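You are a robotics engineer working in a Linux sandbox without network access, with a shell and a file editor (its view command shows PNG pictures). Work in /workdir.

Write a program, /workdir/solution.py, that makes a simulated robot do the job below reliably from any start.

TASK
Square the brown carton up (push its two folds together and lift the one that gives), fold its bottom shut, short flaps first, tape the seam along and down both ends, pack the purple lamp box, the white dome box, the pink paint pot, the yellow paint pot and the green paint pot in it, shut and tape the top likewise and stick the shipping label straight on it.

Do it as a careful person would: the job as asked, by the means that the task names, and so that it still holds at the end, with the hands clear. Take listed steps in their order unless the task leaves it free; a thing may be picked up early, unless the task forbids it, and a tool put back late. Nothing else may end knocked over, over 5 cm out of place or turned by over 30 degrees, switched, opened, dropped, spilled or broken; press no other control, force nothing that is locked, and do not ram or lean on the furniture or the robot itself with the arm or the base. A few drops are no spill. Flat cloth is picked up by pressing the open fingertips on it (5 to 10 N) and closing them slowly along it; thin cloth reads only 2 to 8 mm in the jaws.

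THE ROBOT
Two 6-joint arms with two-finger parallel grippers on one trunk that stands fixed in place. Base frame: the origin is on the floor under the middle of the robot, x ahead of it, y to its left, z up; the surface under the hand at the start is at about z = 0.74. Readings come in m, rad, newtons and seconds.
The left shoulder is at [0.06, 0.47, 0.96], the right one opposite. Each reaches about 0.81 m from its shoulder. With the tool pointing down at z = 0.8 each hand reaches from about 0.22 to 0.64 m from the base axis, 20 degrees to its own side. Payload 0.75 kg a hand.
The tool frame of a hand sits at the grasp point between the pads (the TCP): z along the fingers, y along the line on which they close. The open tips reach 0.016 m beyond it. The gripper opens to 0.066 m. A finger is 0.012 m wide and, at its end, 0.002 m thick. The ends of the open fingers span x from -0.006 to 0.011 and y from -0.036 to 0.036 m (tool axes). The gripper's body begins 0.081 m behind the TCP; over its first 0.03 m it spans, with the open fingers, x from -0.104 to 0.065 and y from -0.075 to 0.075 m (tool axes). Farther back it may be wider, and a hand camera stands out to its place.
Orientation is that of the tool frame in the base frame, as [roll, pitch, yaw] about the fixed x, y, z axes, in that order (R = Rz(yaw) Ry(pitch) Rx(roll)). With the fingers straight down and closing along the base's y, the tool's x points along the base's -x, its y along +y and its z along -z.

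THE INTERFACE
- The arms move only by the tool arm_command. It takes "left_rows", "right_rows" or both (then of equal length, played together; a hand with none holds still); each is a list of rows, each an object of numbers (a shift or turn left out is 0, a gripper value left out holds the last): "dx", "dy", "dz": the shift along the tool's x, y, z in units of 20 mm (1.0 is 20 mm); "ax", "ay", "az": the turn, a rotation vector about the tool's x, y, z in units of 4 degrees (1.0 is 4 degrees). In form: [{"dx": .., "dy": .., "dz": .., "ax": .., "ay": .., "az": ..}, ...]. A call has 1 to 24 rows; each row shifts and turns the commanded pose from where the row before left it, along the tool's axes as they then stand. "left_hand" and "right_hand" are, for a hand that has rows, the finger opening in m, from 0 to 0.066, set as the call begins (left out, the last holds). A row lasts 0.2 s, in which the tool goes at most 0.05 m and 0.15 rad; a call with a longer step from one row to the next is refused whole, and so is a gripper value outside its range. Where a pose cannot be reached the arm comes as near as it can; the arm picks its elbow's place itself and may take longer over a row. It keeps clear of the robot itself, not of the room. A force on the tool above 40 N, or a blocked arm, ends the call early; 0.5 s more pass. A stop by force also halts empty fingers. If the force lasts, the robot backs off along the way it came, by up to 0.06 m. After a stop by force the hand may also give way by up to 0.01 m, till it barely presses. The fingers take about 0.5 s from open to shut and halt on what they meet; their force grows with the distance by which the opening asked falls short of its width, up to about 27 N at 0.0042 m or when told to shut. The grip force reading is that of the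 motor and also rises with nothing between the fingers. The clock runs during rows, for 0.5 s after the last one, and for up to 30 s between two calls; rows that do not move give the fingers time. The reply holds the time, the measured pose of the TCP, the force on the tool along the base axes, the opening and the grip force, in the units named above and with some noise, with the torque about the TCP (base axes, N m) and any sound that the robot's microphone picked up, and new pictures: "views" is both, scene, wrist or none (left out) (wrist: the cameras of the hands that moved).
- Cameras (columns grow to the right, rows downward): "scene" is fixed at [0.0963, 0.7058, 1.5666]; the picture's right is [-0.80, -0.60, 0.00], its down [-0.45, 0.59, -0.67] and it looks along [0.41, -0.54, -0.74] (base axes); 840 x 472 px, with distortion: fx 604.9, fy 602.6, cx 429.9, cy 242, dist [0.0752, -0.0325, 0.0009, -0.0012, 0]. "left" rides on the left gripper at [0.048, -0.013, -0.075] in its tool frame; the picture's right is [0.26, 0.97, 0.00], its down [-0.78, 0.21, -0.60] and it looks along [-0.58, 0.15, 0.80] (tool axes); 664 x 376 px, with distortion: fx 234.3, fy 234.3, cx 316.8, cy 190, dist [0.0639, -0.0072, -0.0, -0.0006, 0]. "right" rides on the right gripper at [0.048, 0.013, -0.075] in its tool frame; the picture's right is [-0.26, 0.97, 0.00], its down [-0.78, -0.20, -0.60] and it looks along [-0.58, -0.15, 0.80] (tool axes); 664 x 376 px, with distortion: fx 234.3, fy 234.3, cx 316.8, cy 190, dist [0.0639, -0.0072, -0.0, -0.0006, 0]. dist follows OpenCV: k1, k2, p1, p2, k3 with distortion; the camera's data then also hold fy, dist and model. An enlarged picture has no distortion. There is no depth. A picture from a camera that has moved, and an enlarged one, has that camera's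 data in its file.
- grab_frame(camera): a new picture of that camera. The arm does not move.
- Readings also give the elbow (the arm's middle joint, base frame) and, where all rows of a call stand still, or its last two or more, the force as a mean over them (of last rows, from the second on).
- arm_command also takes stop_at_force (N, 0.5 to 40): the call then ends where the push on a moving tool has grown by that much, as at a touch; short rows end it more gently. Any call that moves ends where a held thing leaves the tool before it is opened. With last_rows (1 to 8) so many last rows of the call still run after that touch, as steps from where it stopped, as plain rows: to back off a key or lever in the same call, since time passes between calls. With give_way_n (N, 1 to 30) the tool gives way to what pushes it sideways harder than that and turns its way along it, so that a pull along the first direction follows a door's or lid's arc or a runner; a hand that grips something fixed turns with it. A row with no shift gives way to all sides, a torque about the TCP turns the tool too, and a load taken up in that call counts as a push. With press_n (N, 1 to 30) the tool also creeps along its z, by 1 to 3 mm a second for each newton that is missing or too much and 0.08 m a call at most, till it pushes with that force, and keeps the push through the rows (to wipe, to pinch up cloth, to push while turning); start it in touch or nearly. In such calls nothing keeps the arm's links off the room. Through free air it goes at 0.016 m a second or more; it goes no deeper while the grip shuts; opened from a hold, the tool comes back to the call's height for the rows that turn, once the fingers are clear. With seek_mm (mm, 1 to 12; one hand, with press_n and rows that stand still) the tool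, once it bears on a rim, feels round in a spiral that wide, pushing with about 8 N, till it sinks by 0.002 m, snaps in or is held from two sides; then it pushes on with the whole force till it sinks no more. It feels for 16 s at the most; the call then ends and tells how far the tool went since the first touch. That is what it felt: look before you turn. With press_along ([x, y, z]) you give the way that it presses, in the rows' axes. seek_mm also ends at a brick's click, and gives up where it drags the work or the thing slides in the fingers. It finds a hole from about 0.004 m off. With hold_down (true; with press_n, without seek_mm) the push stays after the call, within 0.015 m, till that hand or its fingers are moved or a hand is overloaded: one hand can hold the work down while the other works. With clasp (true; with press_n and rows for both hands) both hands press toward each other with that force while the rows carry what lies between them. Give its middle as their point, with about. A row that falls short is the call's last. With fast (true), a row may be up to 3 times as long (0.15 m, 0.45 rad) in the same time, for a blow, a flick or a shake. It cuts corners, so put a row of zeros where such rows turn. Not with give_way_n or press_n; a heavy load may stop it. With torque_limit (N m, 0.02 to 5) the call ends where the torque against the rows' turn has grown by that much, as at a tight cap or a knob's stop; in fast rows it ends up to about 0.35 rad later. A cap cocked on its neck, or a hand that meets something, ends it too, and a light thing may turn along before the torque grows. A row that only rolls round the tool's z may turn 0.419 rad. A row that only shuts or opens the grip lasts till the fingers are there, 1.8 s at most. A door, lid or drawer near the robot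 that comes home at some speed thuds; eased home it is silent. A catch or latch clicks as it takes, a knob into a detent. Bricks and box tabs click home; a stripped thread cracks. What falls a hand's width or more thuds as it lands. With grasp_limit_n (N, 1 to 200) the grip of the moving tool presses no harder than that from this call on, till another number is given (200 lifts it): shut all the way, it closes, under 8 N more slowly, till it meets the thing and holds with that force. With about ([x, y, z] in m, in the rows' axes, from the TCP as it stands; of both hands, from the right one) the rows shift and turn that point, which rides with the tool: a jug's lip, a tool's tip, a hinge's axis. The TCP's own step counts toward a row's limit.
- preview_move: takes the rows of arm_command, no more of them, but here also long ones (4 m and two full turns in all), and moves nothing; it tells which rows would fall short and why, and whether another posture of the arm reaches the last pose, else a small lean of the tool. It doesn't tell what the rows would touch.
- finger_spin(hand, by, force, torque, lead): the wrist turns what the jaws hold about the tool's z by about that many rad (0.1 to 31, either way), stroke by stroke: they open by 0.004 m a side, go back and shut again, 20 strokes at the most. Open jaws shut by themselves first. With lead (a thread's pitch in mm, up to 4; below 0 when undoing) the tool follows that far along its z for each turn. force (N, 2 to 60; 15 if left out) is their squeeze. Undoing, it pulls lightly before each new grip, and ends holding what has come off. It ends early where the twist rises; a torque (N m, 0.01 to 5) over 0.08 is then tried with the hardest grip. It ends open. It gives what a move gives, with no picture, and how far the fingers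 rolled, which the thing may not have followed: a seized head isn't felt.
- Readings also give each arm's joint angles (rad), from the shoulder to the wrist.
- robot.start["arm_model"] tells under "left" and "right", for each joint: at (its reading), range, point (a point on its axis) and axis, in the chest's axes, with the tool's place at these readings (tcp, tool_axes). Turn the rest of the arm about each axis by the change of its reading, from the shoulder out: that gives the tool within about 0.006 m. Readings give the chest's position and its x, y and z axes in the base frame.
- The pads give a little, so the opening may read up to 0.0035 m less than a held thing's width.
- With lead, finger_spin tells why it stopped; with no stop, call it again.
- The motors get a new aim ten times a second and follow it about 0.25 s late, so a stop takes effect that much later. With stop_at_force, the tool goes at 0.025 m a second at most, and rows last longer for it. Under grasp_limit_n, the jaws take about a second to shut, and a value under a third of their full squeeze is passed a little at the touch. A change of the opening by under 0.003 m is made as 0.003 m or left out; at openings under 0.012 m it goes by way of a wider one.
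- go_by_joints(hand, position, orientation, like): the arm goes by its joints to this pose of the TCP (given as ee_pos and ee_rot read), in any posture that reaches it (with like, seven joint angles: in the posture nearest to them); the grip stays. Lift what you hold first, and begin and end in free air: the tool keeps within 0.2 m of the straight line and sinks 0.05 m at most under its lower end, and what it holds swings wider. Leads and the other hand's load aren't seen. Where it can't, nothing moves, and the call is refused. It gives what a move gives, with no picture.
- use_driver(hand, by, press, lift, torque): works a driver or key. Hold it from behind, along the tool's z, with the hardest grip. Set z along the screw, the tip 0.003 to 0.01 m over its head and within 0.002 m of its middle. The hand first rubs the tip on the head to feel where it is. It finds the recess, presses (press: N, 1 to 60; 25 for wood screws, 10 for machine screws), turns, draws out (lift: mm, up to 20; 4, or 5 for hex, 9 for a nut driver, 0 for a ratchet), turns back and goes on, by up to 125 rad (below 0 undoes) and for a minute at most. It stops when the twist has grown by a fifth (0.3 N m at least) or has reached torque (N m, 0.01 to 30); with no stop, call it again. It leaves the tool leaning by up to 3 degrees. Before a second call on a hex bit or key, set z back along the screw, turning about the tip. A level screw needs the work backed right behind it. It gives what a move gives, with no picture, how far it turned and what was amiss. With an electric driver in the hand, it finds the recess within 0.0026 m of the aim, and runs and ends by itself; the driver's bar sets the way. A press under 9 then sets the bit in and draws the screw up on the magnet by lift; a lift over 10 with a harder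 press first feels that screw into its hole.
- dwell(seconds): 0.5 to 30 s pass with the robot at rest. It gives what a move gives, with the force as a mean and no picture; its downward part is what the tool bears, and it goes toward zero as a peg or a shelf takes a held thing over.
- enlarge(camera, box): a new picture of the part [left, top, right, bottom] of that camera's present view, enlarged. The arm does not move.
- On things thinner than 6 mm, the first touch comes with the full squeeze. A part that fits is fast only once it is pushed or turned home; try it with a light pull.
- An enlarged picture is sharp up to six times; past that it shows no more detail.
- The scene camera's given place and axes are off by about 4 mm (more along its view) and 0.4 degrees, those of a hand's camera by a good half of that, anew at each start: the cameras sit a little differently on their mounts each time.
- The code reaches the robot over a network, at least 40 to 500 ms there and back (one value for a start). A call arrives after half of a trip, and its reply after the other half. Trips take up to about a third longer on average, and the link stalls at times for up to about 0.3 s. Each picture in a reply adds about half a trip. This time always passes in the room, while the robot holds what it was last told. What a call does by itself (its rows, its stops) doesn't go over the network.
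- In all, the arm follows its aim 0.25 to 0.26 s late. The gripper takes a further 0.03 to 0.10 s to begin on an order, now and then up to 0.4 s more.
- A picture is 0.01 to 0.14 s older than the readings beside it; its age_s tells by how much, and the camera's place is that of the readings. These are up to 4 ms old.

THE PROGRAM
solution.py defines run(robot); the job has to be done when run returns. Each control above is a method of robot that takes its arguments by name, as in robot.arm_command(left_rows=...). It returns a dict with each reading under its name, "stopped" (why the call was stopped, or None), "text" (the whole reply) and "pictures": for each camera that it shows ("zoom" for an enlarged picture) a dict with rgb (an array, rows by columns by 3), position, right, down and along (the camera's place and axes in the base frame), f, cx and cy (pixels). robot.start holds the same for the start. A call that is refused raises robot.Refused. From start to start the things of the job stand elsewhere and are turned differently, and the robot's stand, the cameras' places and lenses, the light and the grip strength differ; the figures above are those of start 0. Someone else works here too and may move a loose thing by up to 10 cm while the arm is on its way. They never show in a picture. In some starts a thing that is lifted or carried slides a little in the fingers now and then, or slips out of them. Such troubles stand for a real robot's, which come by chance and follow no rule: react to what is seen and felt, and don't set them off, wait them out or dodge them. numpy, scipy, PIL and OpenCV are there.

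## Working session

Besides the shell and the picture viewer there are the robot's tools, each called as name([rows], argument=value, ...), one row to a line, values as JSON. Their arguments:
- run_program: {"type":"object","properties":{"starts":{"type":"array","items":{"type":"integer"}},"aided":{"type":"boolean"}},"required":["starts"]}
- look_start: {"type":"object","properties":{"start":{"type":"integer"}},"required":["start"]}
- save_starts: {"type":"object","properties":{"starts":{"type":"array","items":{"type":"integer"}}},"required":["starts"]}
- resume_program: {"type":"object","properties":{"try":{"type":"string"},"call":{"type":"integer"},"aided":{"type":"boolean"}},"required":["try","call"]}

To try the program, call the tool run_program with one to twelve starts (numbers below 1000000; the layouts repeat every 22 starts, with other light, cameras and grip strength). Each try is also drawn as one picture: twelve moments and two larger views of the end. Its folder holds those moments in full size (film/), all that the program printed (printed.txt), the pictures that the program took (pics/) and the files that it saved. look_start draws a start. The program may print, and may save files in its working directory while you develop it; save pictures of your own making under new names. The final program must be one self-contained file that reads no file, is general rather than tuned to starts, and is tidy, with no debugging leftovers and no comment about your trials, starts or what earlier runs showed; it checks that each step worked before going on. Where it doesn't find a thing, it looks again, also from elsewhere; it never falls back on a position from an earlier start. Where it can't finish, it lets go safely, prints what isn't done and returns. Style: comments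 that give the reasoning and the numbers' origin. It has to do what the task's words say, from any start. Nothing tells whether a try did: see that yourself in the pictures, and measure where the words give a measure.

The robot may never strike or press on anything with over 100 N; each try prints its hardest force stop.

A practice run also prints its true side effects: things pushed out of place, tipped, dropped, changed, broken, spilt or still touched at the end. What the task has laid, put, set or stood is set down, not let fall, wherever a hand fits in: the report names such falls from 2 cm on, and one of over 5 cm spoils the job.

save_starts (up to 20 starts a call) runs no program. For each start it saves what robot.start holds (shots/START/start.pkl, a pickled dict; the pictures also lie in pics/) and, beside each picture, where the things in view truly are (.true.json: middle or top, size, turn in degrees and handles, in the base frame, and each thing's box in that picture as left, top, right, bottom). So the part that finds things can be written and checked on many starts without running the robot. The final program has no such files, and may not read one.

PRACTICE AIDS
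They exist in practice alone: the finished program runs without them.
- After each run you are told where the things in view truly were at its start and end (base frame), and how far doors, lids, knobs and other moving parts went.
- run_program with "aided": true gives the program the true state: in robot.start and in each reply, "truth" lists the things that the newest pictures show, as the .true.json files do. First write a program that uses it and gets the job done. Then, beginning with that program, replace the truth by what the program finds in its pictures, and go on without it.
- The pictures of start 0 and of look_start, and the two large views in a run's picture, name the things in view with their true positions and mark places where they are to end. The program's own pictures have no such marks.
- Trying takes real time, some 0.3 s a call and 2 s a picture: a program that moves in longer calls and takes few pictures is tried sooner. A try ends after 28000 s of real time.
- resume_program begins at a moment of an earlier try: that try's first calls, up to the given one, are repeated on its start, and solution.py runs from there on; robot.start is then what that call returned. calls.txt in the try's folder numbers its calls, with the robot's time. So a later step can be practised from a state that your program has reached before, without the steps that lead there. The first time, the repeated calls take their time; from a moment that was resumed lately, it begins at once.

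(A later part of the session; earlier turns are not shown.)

```bash
cd /workdir; cat src/a_core.py src/b_rig.py
```

```text
from contextlib import suppress

import cv2
import numpy as np
from scipy.ndimage import gaussian_filter, map_coordinates
from scipy.optimize import least_squares
from scipy.spatial.distance import cdist
from scipy.spatial.transform import Rotation

X, Y, Z = np.eye(3)
TABLE = 0.74                      # height of the table top, from the job's description
HANDS = ("left", "right")
OTHER = {"left": "right", "right": "left"}


class Trouble(Exception):
    """A step did not work."""


class NoWay(Trouble):
    """The robot refused what was planned for it."""


# ---------------------------------------------------------------- geometry

def vec(*v):
    return np.array(v, float)


def unit(v):
    v = np.asarray(v, float)
    return v / np.linalg.norm(v)


def turn(axis, degrees):
    x, y, z = unit(axis)
    K, a = np.array([[0, -z, y], [z, 0, -x], [-y, x, 0]]), np.radians(degrees)[..., None, None]
    return np.eye(3) + np.sin(a) * K + (1 - np.cos(a)) * K @ K


def apply(R, v):
    return (R @ np.asarray(v, float)[..., None])[..., 0]


def grid(*ranges):
    """All combinations of the values, one flat array to each range."""
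    return [values.ravel() for values in np.meshgrid(*ranges, indexing="ij")]


def rotvec(R):
    return Rotation.from_matrix(R).as_rotvec()


def from_rotvec(v):
    return Rotation.from_rotvec(v).as_matrix()


def rot_about(i, j, a):
    """The turn of axis i toward axis j by a (rad), for one angle or an array of them."""
    R = np.zeros(np.shape(a) + (3, 3))
    R[..., 3 - i - j, 3 - i - j] = 1
    R[..., i, i] = R[..., j, j] = np.cos(a)
    R[..., j, i] = np.sin(a)
    R[..., i, j] = -R[..., j, i]
    return R


def rot_z(a):
    return rot_about(0, 1, a)


def rot_y(a):
    return rot_about(2, 0, a)


def axes_zy(z, y):
    """Tool axes with the fingers along z, closing as nearly along y as that allows."""
    z = unit(z)
    y = unit(np.asarray(y, float) - z * np.dot(y, z))
    return np.c_[np.cross(y, z), y, z]


def axes_zx(z, x):
    z = unit(z)
    x = unit(np.asarray(x, float) - z * np.dot(x, z))
    return np.c_[x, np.cross(z, x), z]


class Pose:
    """A rigid frame, or an array of them. pose * other chains frames; pose(points) maps points out of it."""

    def __init__(self, p=(0, 0, 0), R=None):
        self.p = np.array(p, float)
        self.R = np.eye(3) if R is None else np.array(R, float)
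        if self.p.shape != self.R.shape[:-1]:
            shape = np.broadcast_shapes(self.p.shape, self.R.shape[:-1])
            self.p, self.R = np.broadcast_to(self.p, shape), np.broadcast_to(self.R, shape + (3,))

    def __mul__(self, other):
        return Pose(self(other.p), self.R @ other.R)

    def __call__(self, points):
        return apply(self.R, points) + self.p

    def __getitem__(self, index):
        return Pose(self.p[index], self.R[index])

    def inv(self):
        back = np.swapaxes(self.R, -1, -2)
        return Pose(-apply(back, self.p), back)

    def shifted(self, d):
        return Pose(self.p + np.asarray(d, float), self.R)

    def turned(self, axis, degrees, about=None):
        Q = turn(axis, degrees)
        c = self.p if about is None else np.asarray(about, float)
        return Pose(c + apply(Q, self.p - c), Q @ self.R)

    def toward(self, other, t):
        return Pose(self.p + (other.p - self.p) * t,
                    self.R @ from_rotvec(rotvec(self.R.T @ other.R) * t))

    def gap(self, other):
        """Distance (m) and angle (degrees) to another pose."""
        return (np.linalg.norm(other.p - self.p),
                np.degrees(np.linalg.norm(rotvec(self.R.T @ other.R))))


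def stack(poses):
    """Poses, or arrays of them, side by side along a new last index."""
    return Pose(np.stack(np.broadcast_arrays(*[pose.p for pose in poses]), -2),
                np.stack(np.broadcast_arrays(*[pose.R for pose in poses]), -3))


# -------------------------------------------------------------- kinematics
# Link lengths and joint ranges are those of robot.start["arm_model"] with all joints at zero.
# The third of its seven joints is fixed, so six are kept here.

READ_SHOULDER = {"left": vec(0.06, 0.47, 0.96), "right": vec(0.06, -0.47, 0.96)}
SHOULDER = dict(READ_SHOULDER)            # where the shoulders truly are, once the arms are calibrated
SENSE = {"left": -1, "right": 1}          # the left arm's waist and rolls count the other way
UPPER_ARM, FOREARM, WRIST_TO_TCP = vec(0.0595, 0, 0.3), 0.3, 0.1998
JOINT_MIN = vec(-3.054, -1.815, 0.035, -3.054, -1.833, -3.054)
JOINT_MAX = vec(3.054, 1.222, 3.107, 3.054, 2.199, 3.054)


def links(hand, q):
    """Origins and axes of upper arm, forearm, wrist and tool, for one set of angles or many."""
    s, q = SENSE[hand], np.asarray(q, float)
    upper = rot_z(s * q[..., 0]) @ rot_y(q[..., 1])
    elbow = SHOULDER[hand] + upper @ UPPER_ARM
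    fore = upper @ rot_y(q[..., 2])
    wrist = elbow + fore[..., 2] * FOREARM
    rolled = fore @ rot_z(s * q[..., 3])
    R = rolled @ rot_y(q[..., 4]) @ rot_z(s * q[..., 5])
    origins = np.stack([SHOULDER[hand] + 0 * elbow, elbow, wrist, wrist + R[..., 2] * WRIST_TO_TCP], -2)
    return origins, np.stack([upper, fore, rolled, R], -3)


def chain(hand, q):
    """The tool's pose, the joints' axes and a point on each."""
    s, (origins, (upper, fore, rolled, R)) = SENSE[hand], links(hand, q)
    axes = np.array([s * Z, upper[:, 1], upper[:, 1], s * fore[:, 2], rolled[:, 1], s * R[:, 2]])
    return Pose(origins[3], R), axes, origins[[0, 0, 1, 2, 2, 2]]


def forward(hand, q):
    origins, axes = links(hand, q)
    return Pose(origins[..., 3, :], axes[..., 3, :, :])


def as_read(hand, q):
    """The tool's pose as the robot reckons it from these readings."""
    return forward(hand, q).shifted(READ_SHOULDER[hand] - SHOULDER[hand])


def inverse(hand, p, R):
    """The two elbow-up joint sets (wrist bent one way or the other) for poses; NaN if too far."""
    s = SENSE[hand]
    w = p - R[..., 2] * WRIST_TO_TCP - SHOULDER[hand]
    upper, kink = np.linalg.norm(UPPER_ARM), np.arctan2(UPPER_ARM[0], UPPER_ARM[2])
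    c = ((w * w).sum(-1) - upper ** 2 - FOREARM ** 2) / (2 * upper * FOREARM)
    bend, waist = np.arccos(np.where(np.abs(c) <= 1, c, np.nan)), np.arctan2(w[..., 1], w[..., 0])
    lean = (np.arctan2(np.hypot(w[..., 0], w[..., 1]), w[..., 2])
            - np.arctan2(FOREARM * np.sin(bend), upper + FOREARM * np.cos(bend)))
    M = np.swapaxes(rot_z(waist) @ rot_y(lean + bend), -1, -2) @ R
    return np.array([np.stack([s * waist, lean - kink, bend + kink, s * np.arctan2(k * M[..., 1, 2], k * M[..., 0, 2]),
                               k * np.arccos(np.clip(M[..., 2, 2], -1, 1)),
                               s * np.arctan2(k * M[..., 2, 1], -k * M[..., 2, 0])], -1) for k in (1, -1)])


def postures(hand, pose):
    return [q for q in inverse(hand, pose.p, pose.R) if np.isfinite(q).all()]


def nearest_posture(hand, pose, q):
    found = postures(hand, pose)
    return min(found, key=lambda other: np.abs(other - q).sum()) if found else None


def force_torque(hand, q, force, point):
    """The torque on each joint of a force that acts at a point given in the tool's frame."""
    pose, axes, points = chain(hand, q)
    return (axes * np.cross(pose(point) - points, force)).sum(1)


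def gravity_torque(hand, q):
    """Weight's torque on each joint, with rough link masses for an arm of this size."""
    pose, axes, points = chain(hand, q)
    shoulder, elbow, wrist = points[1], points[2], points[3]
    masses = ((1, 0.79, shoulder + (elbow - shoulder) * 0.68), (2, 0.73, elbow + (wrist - elbow) * 0.62),
              (4, 0.67, wrist + pose.R[:, 2] * 0.082))
    torque = np.zeros(6)
    for last, mass, at in masses:
        arm = np.cross(at - points[:last + 1], -9.81 * mass * Z)
        torque[:last + 1] += (axes[:last + 1] * arm).sum(1)
    return torque


# ----------------------------------------------------------------- cameras

class View:
    """A picture with the place and lens of its camera."""

    def __init__(self, picture):
        self.rgb = np.asarray(picture["rgb"])
        self.given = Pose(picture["position"], Rotation.from_matrix(
            np.c_[picture["right"], picture["down"], picture["along"]]).as_matrix())
        self.pose = self.given
        self.focal = vec(picture["f"], picture.get("fy", picture["f"]))
        self.centre = vec(picture["cx"], picture["cy"])
        self.dist = np.array(picture.get("dist", np.zeros(5)), float)
        self.size = vec(self.rgb.shape[1], self.rgb.shape[0])

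    def project(self, points, pose=None):
        """Pixels of points; those behind the camera or far outside its field land off the picture."""
        pose = pose or self.pose
        v = (np.atleast_2d(points) - pose.p) @ pose.R
        depth = np.maximum(v[:, 2], 1e-6)
        x, y = np.clip(v[:, 0] / depth, -2, 2), np.clip(v[:, 1] / depth, -2, 2)
        k1, k2, p1, p2, k3 = self.dist
        r2 = np.minimum(x * x + y * y, 4.0)
        g = 1 + r2 * (k1 + r2 * (k2 + r2 * k3))
        uv = np.c_[x * g + 2 * p1 * x * y + p2 * (r2 + 2 * x * x),
                   y * g + p1 * (r2 + 2 * y * y) + 2 * p2 * x * y] * self.focal + self.centre
        uv[v[:, 2] < 0.005] = -1000
        return uv

    def rays(self, pixels):
        K = np.array([[self.focal[0], 0, self.centre[0]], [0, self.focal[1], self.centre[1]], [0, 0, 1]])
        flat = cv2.undistortPoints(np.asarray(pixels, float).reshape(-1, 1, 2), K, self.dist).reshape(-1, 2)
        d = np.c_[flat, np.ones(len(flat))] @ self.pose.R.T
        return d / np.linalg.norm(d, axis=1, keepdims=True)

    def at_height(self, pixels, z):
        d = self.rays(pixels)
        return self.pose.p + d * ((z - self.pose.p[2]) / d[:, 2])[:, None]

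    def inside(self, uv, border=0):
        return ((uv >= border) & (uv <= self.size - 1 - border)).all(-1)

    def sample(self, image, uv):
        return map_coordinates(image, [uv[..., 1], uv[..., 0]], order=1, cval=np.nan)

    def plan(self, image, z, x_range, y_range, cell):
        """The image laid out on the level plane z: rows run along x, columns along y."""
        xs, ys = np.arange(*x_range, cell), np.arange(*y_range, cell)
        uv = self.project(np.stack(grid(xs, ys, [z]), -1)).reshape(len(xs), len(ys), 2).astype(np.float32)
        return cv2.remap(image, uv[..., 0], uv[..., 1], cv2.INTER_LINEAR), self.inside(uv)


# ------------------------------------------------------------------ motion

# A moving joint trails its aim by its friction, and sags under its load; both were measured from
# the readings of slow moves (degrees, and degrees per N m of weight's torque).
FRICTION = np.radians(vec(0.20, 0.65, 0.35, 0.20, 0.27, 0.20))
FRICTION_BY_LOAD = np.radians(vec(0, 0.075, 0.03, 0, 0, 0))
SAG = np.radians(vec(0, 0.21, 0.07, 0.3, 0.3, 0))
GIVE = np.radians(vec(0.3, 0.21, 0.09, 0.3, 0.3, 4.5))       # how far a joint yields to 1 N m from outside
OPEN = 0.066
TIP = vec(0.0045, 0, 0.016)       # midway between the fingertips, in the tool's frame
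DOWN = axes_zy(-Z, Y)


class Arm:
    """One arm. Poses and joint angles here are the true ones: the readings plus `offset`."""

    def __init__(self, hand):
        self.hand = hand
        self.offset = np.zeros(6)     # true joint angles less their readings
        self.mount = Pose()           # the hand camera's true place, in its given frame
        self.q = None                 # joint angles last aimed at
        self.drive = np.zeros(6)      # which way each joint was last driven, from -1 to 1
        self.trim = np.zeros(6)       # further lead, learnt from the readings while settling
        self.sent = None              # the pose that the robot holds as its command
        self.width = OPEN
        self.unload()

    def unload(self):
        self.carried = None           # the name of what it carries
        self.load = []                # the boxes of that, in the tool's frame
        self.weight = (0.0, TIP)      # its weight (N), and where that acts

    @property
    def aim(self):
        return forward(self.hand, self.q)

    def slack(self, q):
        """How far (rad) the joints are from their stops; a straight elbow counts as a stop."""
        read = q - self.offset
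        return min(np.min(read - JOINT_MIN), np.min(JOINT_MAX - read), read[2] - 0.25)

    def bend(self, q):
        return q[4] - self.offset[4]

    def solve(self, pose, near=None):
        q = nearest_posture(self.hand, pose, self.q if near is None else near)
        if q is None or self.slack(q) < 0.02:
            raise Trouble(f"the {self.hand} hand cannot reach {np.round(pose.p, 3)}")
        return q

    def pressing(self, q, force, point=TIP):
        """The angles to aim at so that, held at q by what it touches, the tool exerts this force."""
        return q + GIVE * force_torque(self.hand, q, force, point)

    def command(self, q):
        """The pose to command so that the arm comes to the joint angles q."""
        # A joint's lead swings over within a tenth of a degree of travel the other way.
        self.drive = np.clip(self.drive + (q - self.q) / np.radians(0.1), -1, 1)
        self.q = q
        own, carried = gravity_torque(self.hand, q), force_torque(self.hand, q, -Z * self.weight[0], self.weight[1])
        lead = self.drive * (FRICTION + FRICTION_BY_LOAD * np.abs(own + carried)) - SAG * own - GIVE * carried + self.trim
        read = np.clip(q - self.offset + lead, JOINT_MIN + 0.005, JOINT_MAX - 0.005)
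        read[2] = max(read[2], 0.21)
        return as_read(self.hand, read)

    def row(self, q):
        """The row of arm_command that leads on to q (its units are 20 mm and 4 degrees)."""
        target = self.command(q)
        # A swing of the lead can overrun a row's limit (50 mm, 8.6 degrees); the next row makes it up.
        excess = max(np.array(self.sent.gap(target)) / (0.049, 8.4))
        if excess > 1:
            target = self.sent.toward(target, 1 / excess)
        step, self.sent = self.sent.inv() * target, target
        values = np.r_[step.p / 0.02, np.degrees(rotvec(step.R)) / 4]
        return dict(zip(("dx", "dy", "dz", "ax", "ay", "az"), map(float, values)))


class Rig:
    """Both arms and the cameras, with the errors of their readings taken out."""

    def __init__(self, robot):
        self.robot = robot
        self.arms = {hand: Arm(hand) for hand in HANDS}
        self.left, self.right = self.arms["left"], self.arms["right"]
        self.scene = View(robot.start["pictures"]["scene"])
        self.scene_fix = Pose()       # the scene camera's true place, in its given frame
        self.reply = robot.start
        self.heard = ""               # the sounds since this was last emptied
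        for arm in self.arms.values():
            arm.q = self.joints(arm.hand)
            arm.width = self.reply[arm.hand + "_width"]

    def call(self, name, **arguments):
        try:
            reply = getattr(self.robot, name)(**arguments)
        except self.robot.Refused as refusal:
            raise NoWay(f"the robot refused a call ({refusal})") from None
        if "left_ee_pos" in reply:
            self.reply = reply
        self.heard += "".join(line for line in reply.get("text", "").splitlines() if line.startswith("heard"))
        return reply

    def read_joints(self, hand):
        return np.array(self.reply[hand + "_joint angles"], float)[[0, 1, 3, 4, 5, 6]]

    def joints(self, hand):
        return self.read_joints(hand) + self.arms[hand].offset

    def at(self, hand):
        """Where the tool truly is."""
        return forward(hand, self.joints(hand))

    def opening(self, hand):
        return self.reply[hand + "_width"]

    def jump(self, hand, q):
        """Go by joints. This also makes the robot's command known exactly, which rows never do."""
        arm = self.arms[hand]
        before, target = arm.q, arm.command(q)
        try:
            reply = self.call("go_by_joints", hand=hand, position=target.p.tolist(), like=np.insert(q - arm.offset, 2, 0.0).tolist(),
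                              orientation=Rotation.from_matrix(target.R).as_euler("xyz").tolist())
        except NoWay:
            arm.q = before
            raise
        arm.sent = target
        return reply

    def play(self, tracks, widths=None, **arguments):
        """Run lists of joint angles, one entry to a row of 0.2 s, for one hand or both."""
        for hand, track in tracks.items():
            arm = self.arms[hand]
            arguments[hand + "_rows"] = [arm.row(q) for q in track]
            if widths and widths.get(hand) is not None:
                arm.width = arguments[hand + "_hand"] = float(widths[hand])
        reply = self.call("arm_command", **arguments)
        if reply["stopped"] or "out of reach" in reply["text"]:
            self.after_stop(tracks, reply)
        return reply

    def after_stop(self, hands, reply):
        for hand in hands:
            arm = self.arms[hand]
            arm.q, arm.trim = self.joints(hand), np.zeros(6)
            self.jump(hand, arm.q)
        raise Trouble(f"a move was stopped ({reply['stopped'] or 'out of reach'})")

    def travel(self, hand, way, **options):
        """Go through postures by the joints. Rows cannot pass a straight wrist, so go_by_joints does that part."""
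        arm = self.arms[hand]
        for q in way:
            if arm.bend(arm.q) * arm.bend(q) > 0:
                self.move(**{hand: q}, **options)
            else:
                self.jump(hand, q)

    def move(self, left=None, right=None, speed=0.15, spin=35, hold=0, widths=None, by_joints=False, **options):
        """Take the hands through poses, in step with each other, easing in and out.

        speed is in m/s and spin in degrees/s. Between poses the tool goes straight, or with
        by_joints the joints do; then joint angles may be given in place of poses."""
        ways = {hand: way if isinstance(way, list) else [way]
                for hand, way in zip(HANDS, (left, right)) if way is not None}
        legs = max([len(way) for way in ways.values()], default=1)
        for hand in widths or {}:
            ways.setdefault(hand, [self.arms[hand].q])
        fine = {hand: self.trace(hand, way + way[-1:] * (legs - len(way)), by_joints) for hand, way in ways.items()}
        # The time for each fine step is set by whichever hand, or joint, needs longest for it.
        steps = np.full(len(next(iter(fine.values()))) - 1, 1e-6)
        for hand, track in fine.items():
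            poses = [forward(hand, q) for q in track]
            gaps = np.array([a.gap(b) for a, b in zip(poses, poses[1:])])
            swing = np.degrees(np.abs(np.diff(track, axis=0)).max(1))
            steps = np.max([steps, gaps[:, 0] / speed, gaps[:, 1] / spin, swing / (1.5 * spin)], axis=0)
        clock = np.r_[0, np.cumsum(steps)]
        # An abrupt start or stop makes the soft joints overshoot, and a load slip. The arms stop after each call.
        ramp = 1 + int(max(self.arms[hand].weight[0] for hand in ways))
        calls = int(np.ceil(clock[-1] / 0.2 / (22 - ramp)))
        rising = np.arange(1, np.ceil(clock[-1] / 0.2 / calls) + ramp + 1) / (ramp + 1)
        pace = np.minimum(1, np.minimum(rising, rising[::-1]))
        for k in range(calls):
            last = k == calls - 1
            times = (k + np.r_[np.cumsum(pace) / pace.sum(), np.ones(hold * last)]) / calls * clock[-1]
            reply = self.play({hand: np.array([np.interp(times, clock, joint) for joint in track.T]).T for hand, track in fine.items()},
                              widths, **(options if last else {}))
        return reply

    def trace(self, hand, way, by_joints, pieces=16):
        """Joint angles in fine steps along a way, from the present aim on."""
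        arm = self.arms[hand]
        track = [arm.q]
        for goal in way:
            begin = track[-1]
            shares = np.arange(1, pieces + 1) / pieces
            if by_joints or not isinstance(goal, Pose):
                end = arm.solve(goal, begin) if isinstance(goal, Pose) else goal
                track += [begin + (end - begin) * t for t in shares]
                continue
            for t in shares:
                track.append(arm.solve(forward(hand, begin).toward(goal, t), track[-1]))
                if np.abs(track[-1] - track[-2]).max() > 1.2:
                    raise Trouble(f"the {hand} wrist would have to flip on its way")
        return np.array(track)

    def grip(self, hand, width, **options):
        self.play({hand: [self.arms[hand].q] * 3}, {hand: width}, **options)
        return self.opening(hand)

    def look(self, camera, around=None):
        """A new picture; with points `around`, the scene camera's is enlarged to just hold them."""
        if around is None:
            return self.view(camera, self.call("grab_frame", camera=camera)["pictures"][camera])
        uv = self.scene.project(around, self.scene.given * self.scene_fix)
        box = np.r_[np.maximum(uv.min(0), 0), np.minimum(uv.max(0), self.scene.size - 1)]
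        return self.view(camera, self.call("enlarge", camera=camera, box=[int(v) for v in box])["pictures"]["zoom"])

    def view(self, camera, picture):
        """A picture just taken, with the true place of its camera and the arms as they stand in it."""
        view = View(picture)
        view.camera, view.read = camera, {hand: self.read_joints(hand) for hand in HANDS}
        view.opening = {hand: self.opening(hand) for hand in HANDS}
        if camera != "scene":
            view.given = as_read(camera, view.read[camera]).inv() * view.given
        self.place(view)
        return view

    def place(self, view):
        arm = self.arms.get(view.camera)
        view.pose = forward(arm.hand, view.read[arm.hand] + arm.offset) * view.given * arm.mount if arm else view.given * self.scene_fix
```

```bash
cd /workdir; cat src/c_carton.py src/d_calib.py
```

```text
# ------------------------------------------------------- the carton's shape
# Measured on enlarged pictures of the flat carton. Its frame sits in the middle of the inner face
# of the "front" wall, the long one that lies on the table at first: x runs along that wall to the
# left, y across the tube to the "back" wall, z from the bottom flaps to the top flaps.

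LONG, WIDE, BOARD = 0.24, 0.17, 0.004
HALF_LONG_WALL, HALF_SHORT_WALL, FLAP, SLOT = 0.051, 0.047, 0.085, 0.003
DECK, STANDING = HALF_LONG_WALL + BOARD / 2, HALF_LONG_WALL + FLAP     # from the middle to a shut end, an open end
FLAT = 2.0                        # degrees that the flat carton stands open
SQUARE = 88.0                     # and that the squared one does; the play of its flaps leaves it a little short
WALLS = ("front", "left", "back", "right")
LONG_WALLS, SHORT_WALLS = WALLS[::2], WALLS[1::2]
LYING = np.c_[Y, Z, X]            # the frame's axes as the carton lies at first, turned straight


class Slab:
    """A box: its frame and half sizes."""

    def __init__(self, pose, half, name=""):
        self.pose, self.half, self.name = pose, np.array(half, float), name

    def corners(self):
        return self.pose(np.array([[i, j, k] for i in (-1, 1) for j in (-1, 1) for k in (-1, 1)]) * self.half)

    def crossed(self, eye, points, grow=0.0):
        """Whether the sight lines from the eye to the points pass through the box."""
        o = (eye - self.pose.p) @ self.pose.R
        d = (points - eye) @ self.pose.R
        d = np.where(np.abs(d) < 1e-9, 1e-9, d)
        a, b = (-self.half - grow - o) / d, (self.half + grow - o) / d
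        enter, leave = np.minimum(a, b).max(1), np.maximum(a, b).min(1)
        return (enter < leave) & (enter < 1) & (leave > 0)

    def distance(self, points):
        return np.linalg.norm(np.maximum(np.abs((points - self.pose.p) @ self.pose.R) - self.half, 0), axis=1)


class Carton:
    """The carton's place, how far it stands open, and how far each flap is folded in (degrees)."""

    def __init__(self, pose, opened=FLAT, flaps=None):
        self.pose, self.opened = pose, opened
        self.flaps = {(wall, end): 0.0 for wall in WALLS for end in (-1, 1)}
        self.flaps.update(flaps or {})

    def wall(self, name):
        """A wall's frame (x along it, y inward, z up the tube), half length and half height."""
        a = np.radians(self.opened)
        side = vec(-np.cos(a), np.sin(a), 0)
        start, along, length = {
            "front": (-X * LONG / 2, X, LONG), "left": (X * LONG / 2, side, WIDE),
            "back": (X * LONG / 2 + side * WIDE, -X, LONG), "right": (-X * LONG / 2 + side * WIDE, -side, WIDE)}[name]
        inward = np.cross(Z, along)
        frame = Pose(start + along * length / 2 - inward * BOARD / 2, np.c_[along, inward, Z])
        return self.pose * frame, length / 2, HALF_LONG_WALL if length == LONG else HALF_SHORT_WALL

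    def flap(self, name, end):
        """A flap's frame on its crease (z out along the flap, y inward) and half its length."""
        frame, half, height = self.wall(name)
        tilt = turn(X, -self.flaps[name, end])
        return frame * Pose(Z * end * height, tilt if end > 0 else turn(Y, 180) @ tilt), half - SLOT

    def folded(self, flaps):
        return Carton(self.pose, self.opened, {**self.flaps, **flaps})

    @property
    def middle(self):
        """The carton's axes at the middle of the tube."""
        return self.pose * Pose(turn(Z, -self.opened) @ -X * WIDE / 2)

    @property
    def stands(self):
        return abs(self.pose.R[2, 2]) > 0.7

    @property
    def shut(self):
        """Whether the bottom is taped, which also holds the tube square. Only taped flaps are at just 90 degrees."""
        return self.flaps["front", -1] == 90

    @property
    def end_up(self):
        return 1 if self.pose.R[2, 2] > 0 else -1

    @property
    def deck(self):
        """The middle of the upper end's outside once it is shut: x along the seam, z up."""
        return self.middle * Pose(R=turn(X, 90 - 90 * self.end_up)) * Pose(Z * DECK)

    def slabs(self):
        found = []
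        for name in WALLS:
            frame, half, height = self.wall(name)
            found.append(Slab(frame, (half, BOARD / 2, height), (name, 0)))
            for end in (-1, 1):
                frame, half = self.flap(name, end)
                found.append(Slab(frame * Pose(Z * FLAP / 2), (half, BOARD / 2, FLAP / 2), (name, end)))
        return found


def flat_carton(x, y, yaw):
    """The flat carton with the middle of its outline at x, y."""
    R = rot_z(yaw) @ LYING
    return Carton(Pose(vec(x, y, TABLE + BOARD) + R[:, 0] * WIDE / 2, R))


def upright_carton(x, y, yaw, end_up):
    """The squared carton on its open top flaps (end_up -1), or on its shut bottom (end_up 1)."""
    middle = Pose((x, y, TABLE + (DECK if end_up > 0 else STANDING)), rot_z(yaw) @ turn(X, 90 - 90 * end_up))
    shut = {(wall, -1): 90.0 for wall in WALLS} if end_up > 0 else {}
    return Carton(middle * Pose(turn(Z, -SQUARE) @ X * WIDE / 2), SQUARE, shut)


# ------------------------------------------------------------------ colours

def brownness(rgb):
    """Near 1 on card in any light, near 0 or below on the grey table and the black robot."""
    c = np.asarray(rgb, np.float32)
    r, g, b = c[..., 0], c[..., 1], c[..., 2]
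    # Card reads about (170, 130, 85): half its red is missing in blue, and green lies midway.
    tint = (r - b) / (r + 20)
    return tint / 0.42


def card_mask(rgb):
    c = np.asarray(rgb, np.float32)
    r, g, b = c[..., 0], c[..., 1], c[..., 2]
    share = (g - b) / np.maximum(r - b, 1)
    return (brownness(rgb) > 0.5) & (share > 0.3) & (share < 0.8) & (r > 45)


# --------------------------------------------------------- self-calibration
# The joints read up to 7 degrees off, which puts a fingertip 25 mm from where it is believed. The
# errors are constant through a run, so they can be found from a few pictures of a known shape:
# the flat carton's outline.

def flat_outline():
    """Points round the flat carton's upper face, and the outward direction at each, in its frame."""
    points, outward = [], []
    slabs = {slab.name: slab for slab in Carton(Pose()).slabs()}
    for (wall, end), slab in slabs.items():
        if wall not in ("back", "left"):
            continue
        hx, hy, hz = slab.half
        fold = 1 if wall == "back" else -1            # which end of this wall is a fold of the outline
        edges = [((fold * hx, -hy, 0.004 - hz), (fold * hx, -hy, hz - 0.004), fold * X)] if end == 0 else [
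            ((fold * end * hx, -hy, 0.004 - hz), (fold * end * hx, -hy, hz - 0.004), fold * end * X),
            ((0.004 - hx, -hy, hz), (hx - 0.004, -hy, hz), Z)]
        for a, b, out in edges:
            count = int(np.linalg.norm(np.subtract(a, b)) / 0.006)
            points += list(slab.pose(np.linspace(a, b, count)))
            outward += [slab.pose.R @ out] * count
    return np.array(points), np.array(outward)


def find_flat_carton(view):
    """Slide a rectangle of the flat carton's size over a plan of the card-coloured pixels."""
    cell, x_range, y_range = 0.005, (0.1, 0.8), (-0.5, 0.5)
    plan, _ = view.plan(card_mask(view.rgb).astype(np.float32), TABLE + 0.012, x_range, y_range, cell)
    offsets = np.arange(-54, 55) * cell
    u, v = np.meshgrid(offsets, offsets, indexing="ij")
    best = (-1, 0, 0, 0)
    for yaw in np.radians(np.arange(-60, 61, 3)):
        along, across = np.abs(v * np.cos(yaw) - u * np.sin(yaw)), np.abs(u * np.cos(yaw) + v * np.sin(yaw))
        inner = (along < 0.205) & (across < 0.135)
        rim = (along < 0.225) & (across < 0.155) & ~inner
        score = cv2.filter2D(plan, -1, ((inner - 1.5 * rim) / inner.sum()).astype(np.float32), borderType=cv2.BORDER_CONSTANT)
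        i, j = np.unravel_index(score.argmax(), score.shape)
        best = max(best, (score[i, j], x_range[0] + i * cell, y_range[0] + j * cell, yaw))
    return np.array(best[1:]) if best[0] > 0.55 else None


def edge_normals(view, points, outward, along):
    uv = view.project(points)
    t = view.project(points + along * 1e-3) - uv
    n = np.c_[t[:, 1], -t[:, 0]] / np.maximum(np.linalg.norm(t, axis=1), 1e-9)[:, None]
    return uv, n * np.sign(((view.project(points + outward * 1e-3) - uv) * n).sum(1))[:, None]


def match_outline(view, points, outward, reach):
    """Look across the outline, up to `reach` pixels, for where the lit card ends."""
    if not hasattr(view, "red"):
        view.red = gaussian_filter(view.rgb[..., 0].astype(np.float32), 0.6)
        view.brown = gaussian_filter(brownness(view.rgb), 0.7)
    uv, n = edge_normals(view, points, outward, np.cross(outward, Z))
    s = np.arange(-reach - 4, reach + 4.01, 0.25 if reach < 10 else 0.5)
    k = int(round(1 / (s[1] - s[0])))
    line = uv[:, None] + s[None, :, None] * n[:, None]
    red, brown = view.sample(view.red, line), view.sample(view.brown, line)
    middle = slice(4 * k, -4 * k)
    drop = np.nan_to_num((red[:, 3 * k:-5 * k] - red[:, 5 * k:-3 * k]) / (red[:, 2 * k:-6 * k] + 10))
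    beyond_red, beyond = red[:, 8 * k:], brown[:, 8 * k:]
    # Card inside and no card outside; and not black outside either, which would be a finger.
    drop[~((brown[:, 2 * k:-6 * k] > 0.6) & (beyond < 0.45) & (beyond_red > 0.24 * red[:, 2 * k:-6 * k]))] = 0
    best = drop.argmax(1)
    good = drop.max(1) > 0.12
    return good, uv + s[middle][best][:, None] * n, n


def viewing(hand, p, target, roll=0):
    """The tool's pose at p with the target in a clear part of the hand camera's picture."""
    sight = unit(target - p)
    # The fingers leave the picture clear about 20 degrees off their own direction.
    return Pose(p, turn(sight, -SENSE[hand] * roll) @ axes_zx(sight, (SHOULDER[hand] - p) * [1, 1, 0] - Z * 0.2) @ turn(Y, 20))


def calibration_postures(arm, middle):
    """Postures that show the carton to the hand's camera, with the wrist bent and rolled differently."""
    side, found = -SENSE[arm.hand], []
    for x, y, z, roll in ((0.30, 0.20, 1.08, 0), (0.50, 0.22, 1.02, 40), (0.48, 0.30, 0.93, -10),
                          (0.40, 0.14, 1.00, -50), (0.30, 0.16, 0.94, 20), (0.30, 0.32, 1.00, 70)):
        found += postures(arm.hand, viewing(arm.hand, vec(x, side * y + 0.5 * middle[1], z), middle, roll))[:1]
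    return [q for q in found if arm.slack(q) > 0.1 and q[4] > 0.15]


class Calibration:
    """The errors of joints, shoulders and cameras, and the flat carton's place, as fitted to some views."""

    # How far each unknown is expected to be off: cameras from the job's description, arms as measured.
    ARM = np.r_[np.radians([2, 0.7, 0.7, 4, 2, 4]), 0.004, 0.004, 0.002, [0.002] * 3, [0.004] * 3]
    SPREAD = np.r_[ARM, ARM, 0.004, 0.004, 0.007, [0.007] * 3, 0.05, 0.05, 0.3]

    def __init__(self, rig, views, place):
        self.rig, self.views, self.place = rig, views, place
        self.points, self.outward = flat_outline()
        self.x = np.zeros(len(self.SPREAD))
        self.sightings = []           # for each thing, its views with the direction in which each shows it

    def use(self, x):
        """Put these errors into force. Returns the carton."""
        x = x * self.SPREAD
        for hand, part in zip(HANDS, (x[:15], x[15:30])):
            arm = self.rig.arms[hand]
            arm.offset, arm.mount = part[:6], Pose(part[9:12], from_rotvec(part[12:]))
            SHOULDER[hand] = READ_SHOULDER[hand] + part[6:9]
        self.rig.scene_fix = Pose(x[30:33], from_rotvec(x[33:36]))
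        for view in self.views:
            self.rig.place(view)
        return flat_carton(*(self.place + x[36:]))

    def tie(self, top, views_and_points):
        """Note where several views see one point at the height `top`: they must come to agree on it."""
        if len(views_and_points) > 1:
            self.sightings.append((top, [(view, view.pose.inv()(point)) for view, point in views_and_points]))

    def disagreement(self):
        """How far, in pixels, the sightings of each thing lie from their mean."""
        found = [[]]
        for top, seen in self.sightings:
            eyes, rays = np.array([(view.pose.p, view.pose.R @ ray) for view, ray in seen]).swapaxes(0, 1)
            spots = (eyes + rays * ((top - eyes[:, 2]) / rays[:, 2])[:, None])[:, :2]
            sharp = np.array([view.focal[0] for view, _ in seen]) * -rays[:, 2] / (rays * rays).sum(1)
            found.append(((spots - np.average(spots, 0, sharp ** 2)) * sharp[:, None]).ravel())
        return np.concatenate(found)

    def fit(self, reaches):
        """Match the outline within each reach (pixels) in turn. Returns the share of it that fits in each view."""
        for reach in reaches:
            carton = self.use(self.x)
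            matches = [match_outline(view, carton.pose(self.points), self.outward @ carton.pose.R.T,
                                     min(reach, 14) + 2 if view.camera == "scene" else reach) for view in self.views]

            def misses(x):
                world = self.use(x).pose(self.points)
                return [((view.project(world[good]) - found[good]) * n[good]).sum(1)
                        for view, (good, found, n) in zip(self.views, matches)]

            def errors(x):
                # Neighbouring points of the outline err alike, so each counts for a third only.
                return np.r_[np.concatenate(misses(x)) / 3, self.disagreement() / 0.7]

            for _ in range(2):
                weight = 1 / np.sqrt(1 + (errors(self.x) / max(reach / 15, 0.25)) ** 2) / max(1, reach / 8)
                ties = len(self.disagreement())
                weight[len(weight) - ties:] = 1 / np.sqrt(1 + (self.disagreement() / 2) ** 2)
                self.x = least_squares(lambda x: np.r_[errors(x) * weight, x], self.x, method="lm", max_nfev=130).x
        return np.array([np.sum(np.abs(miss) < 1.2) / len(self.points) for miss in misses(self.x)])
```

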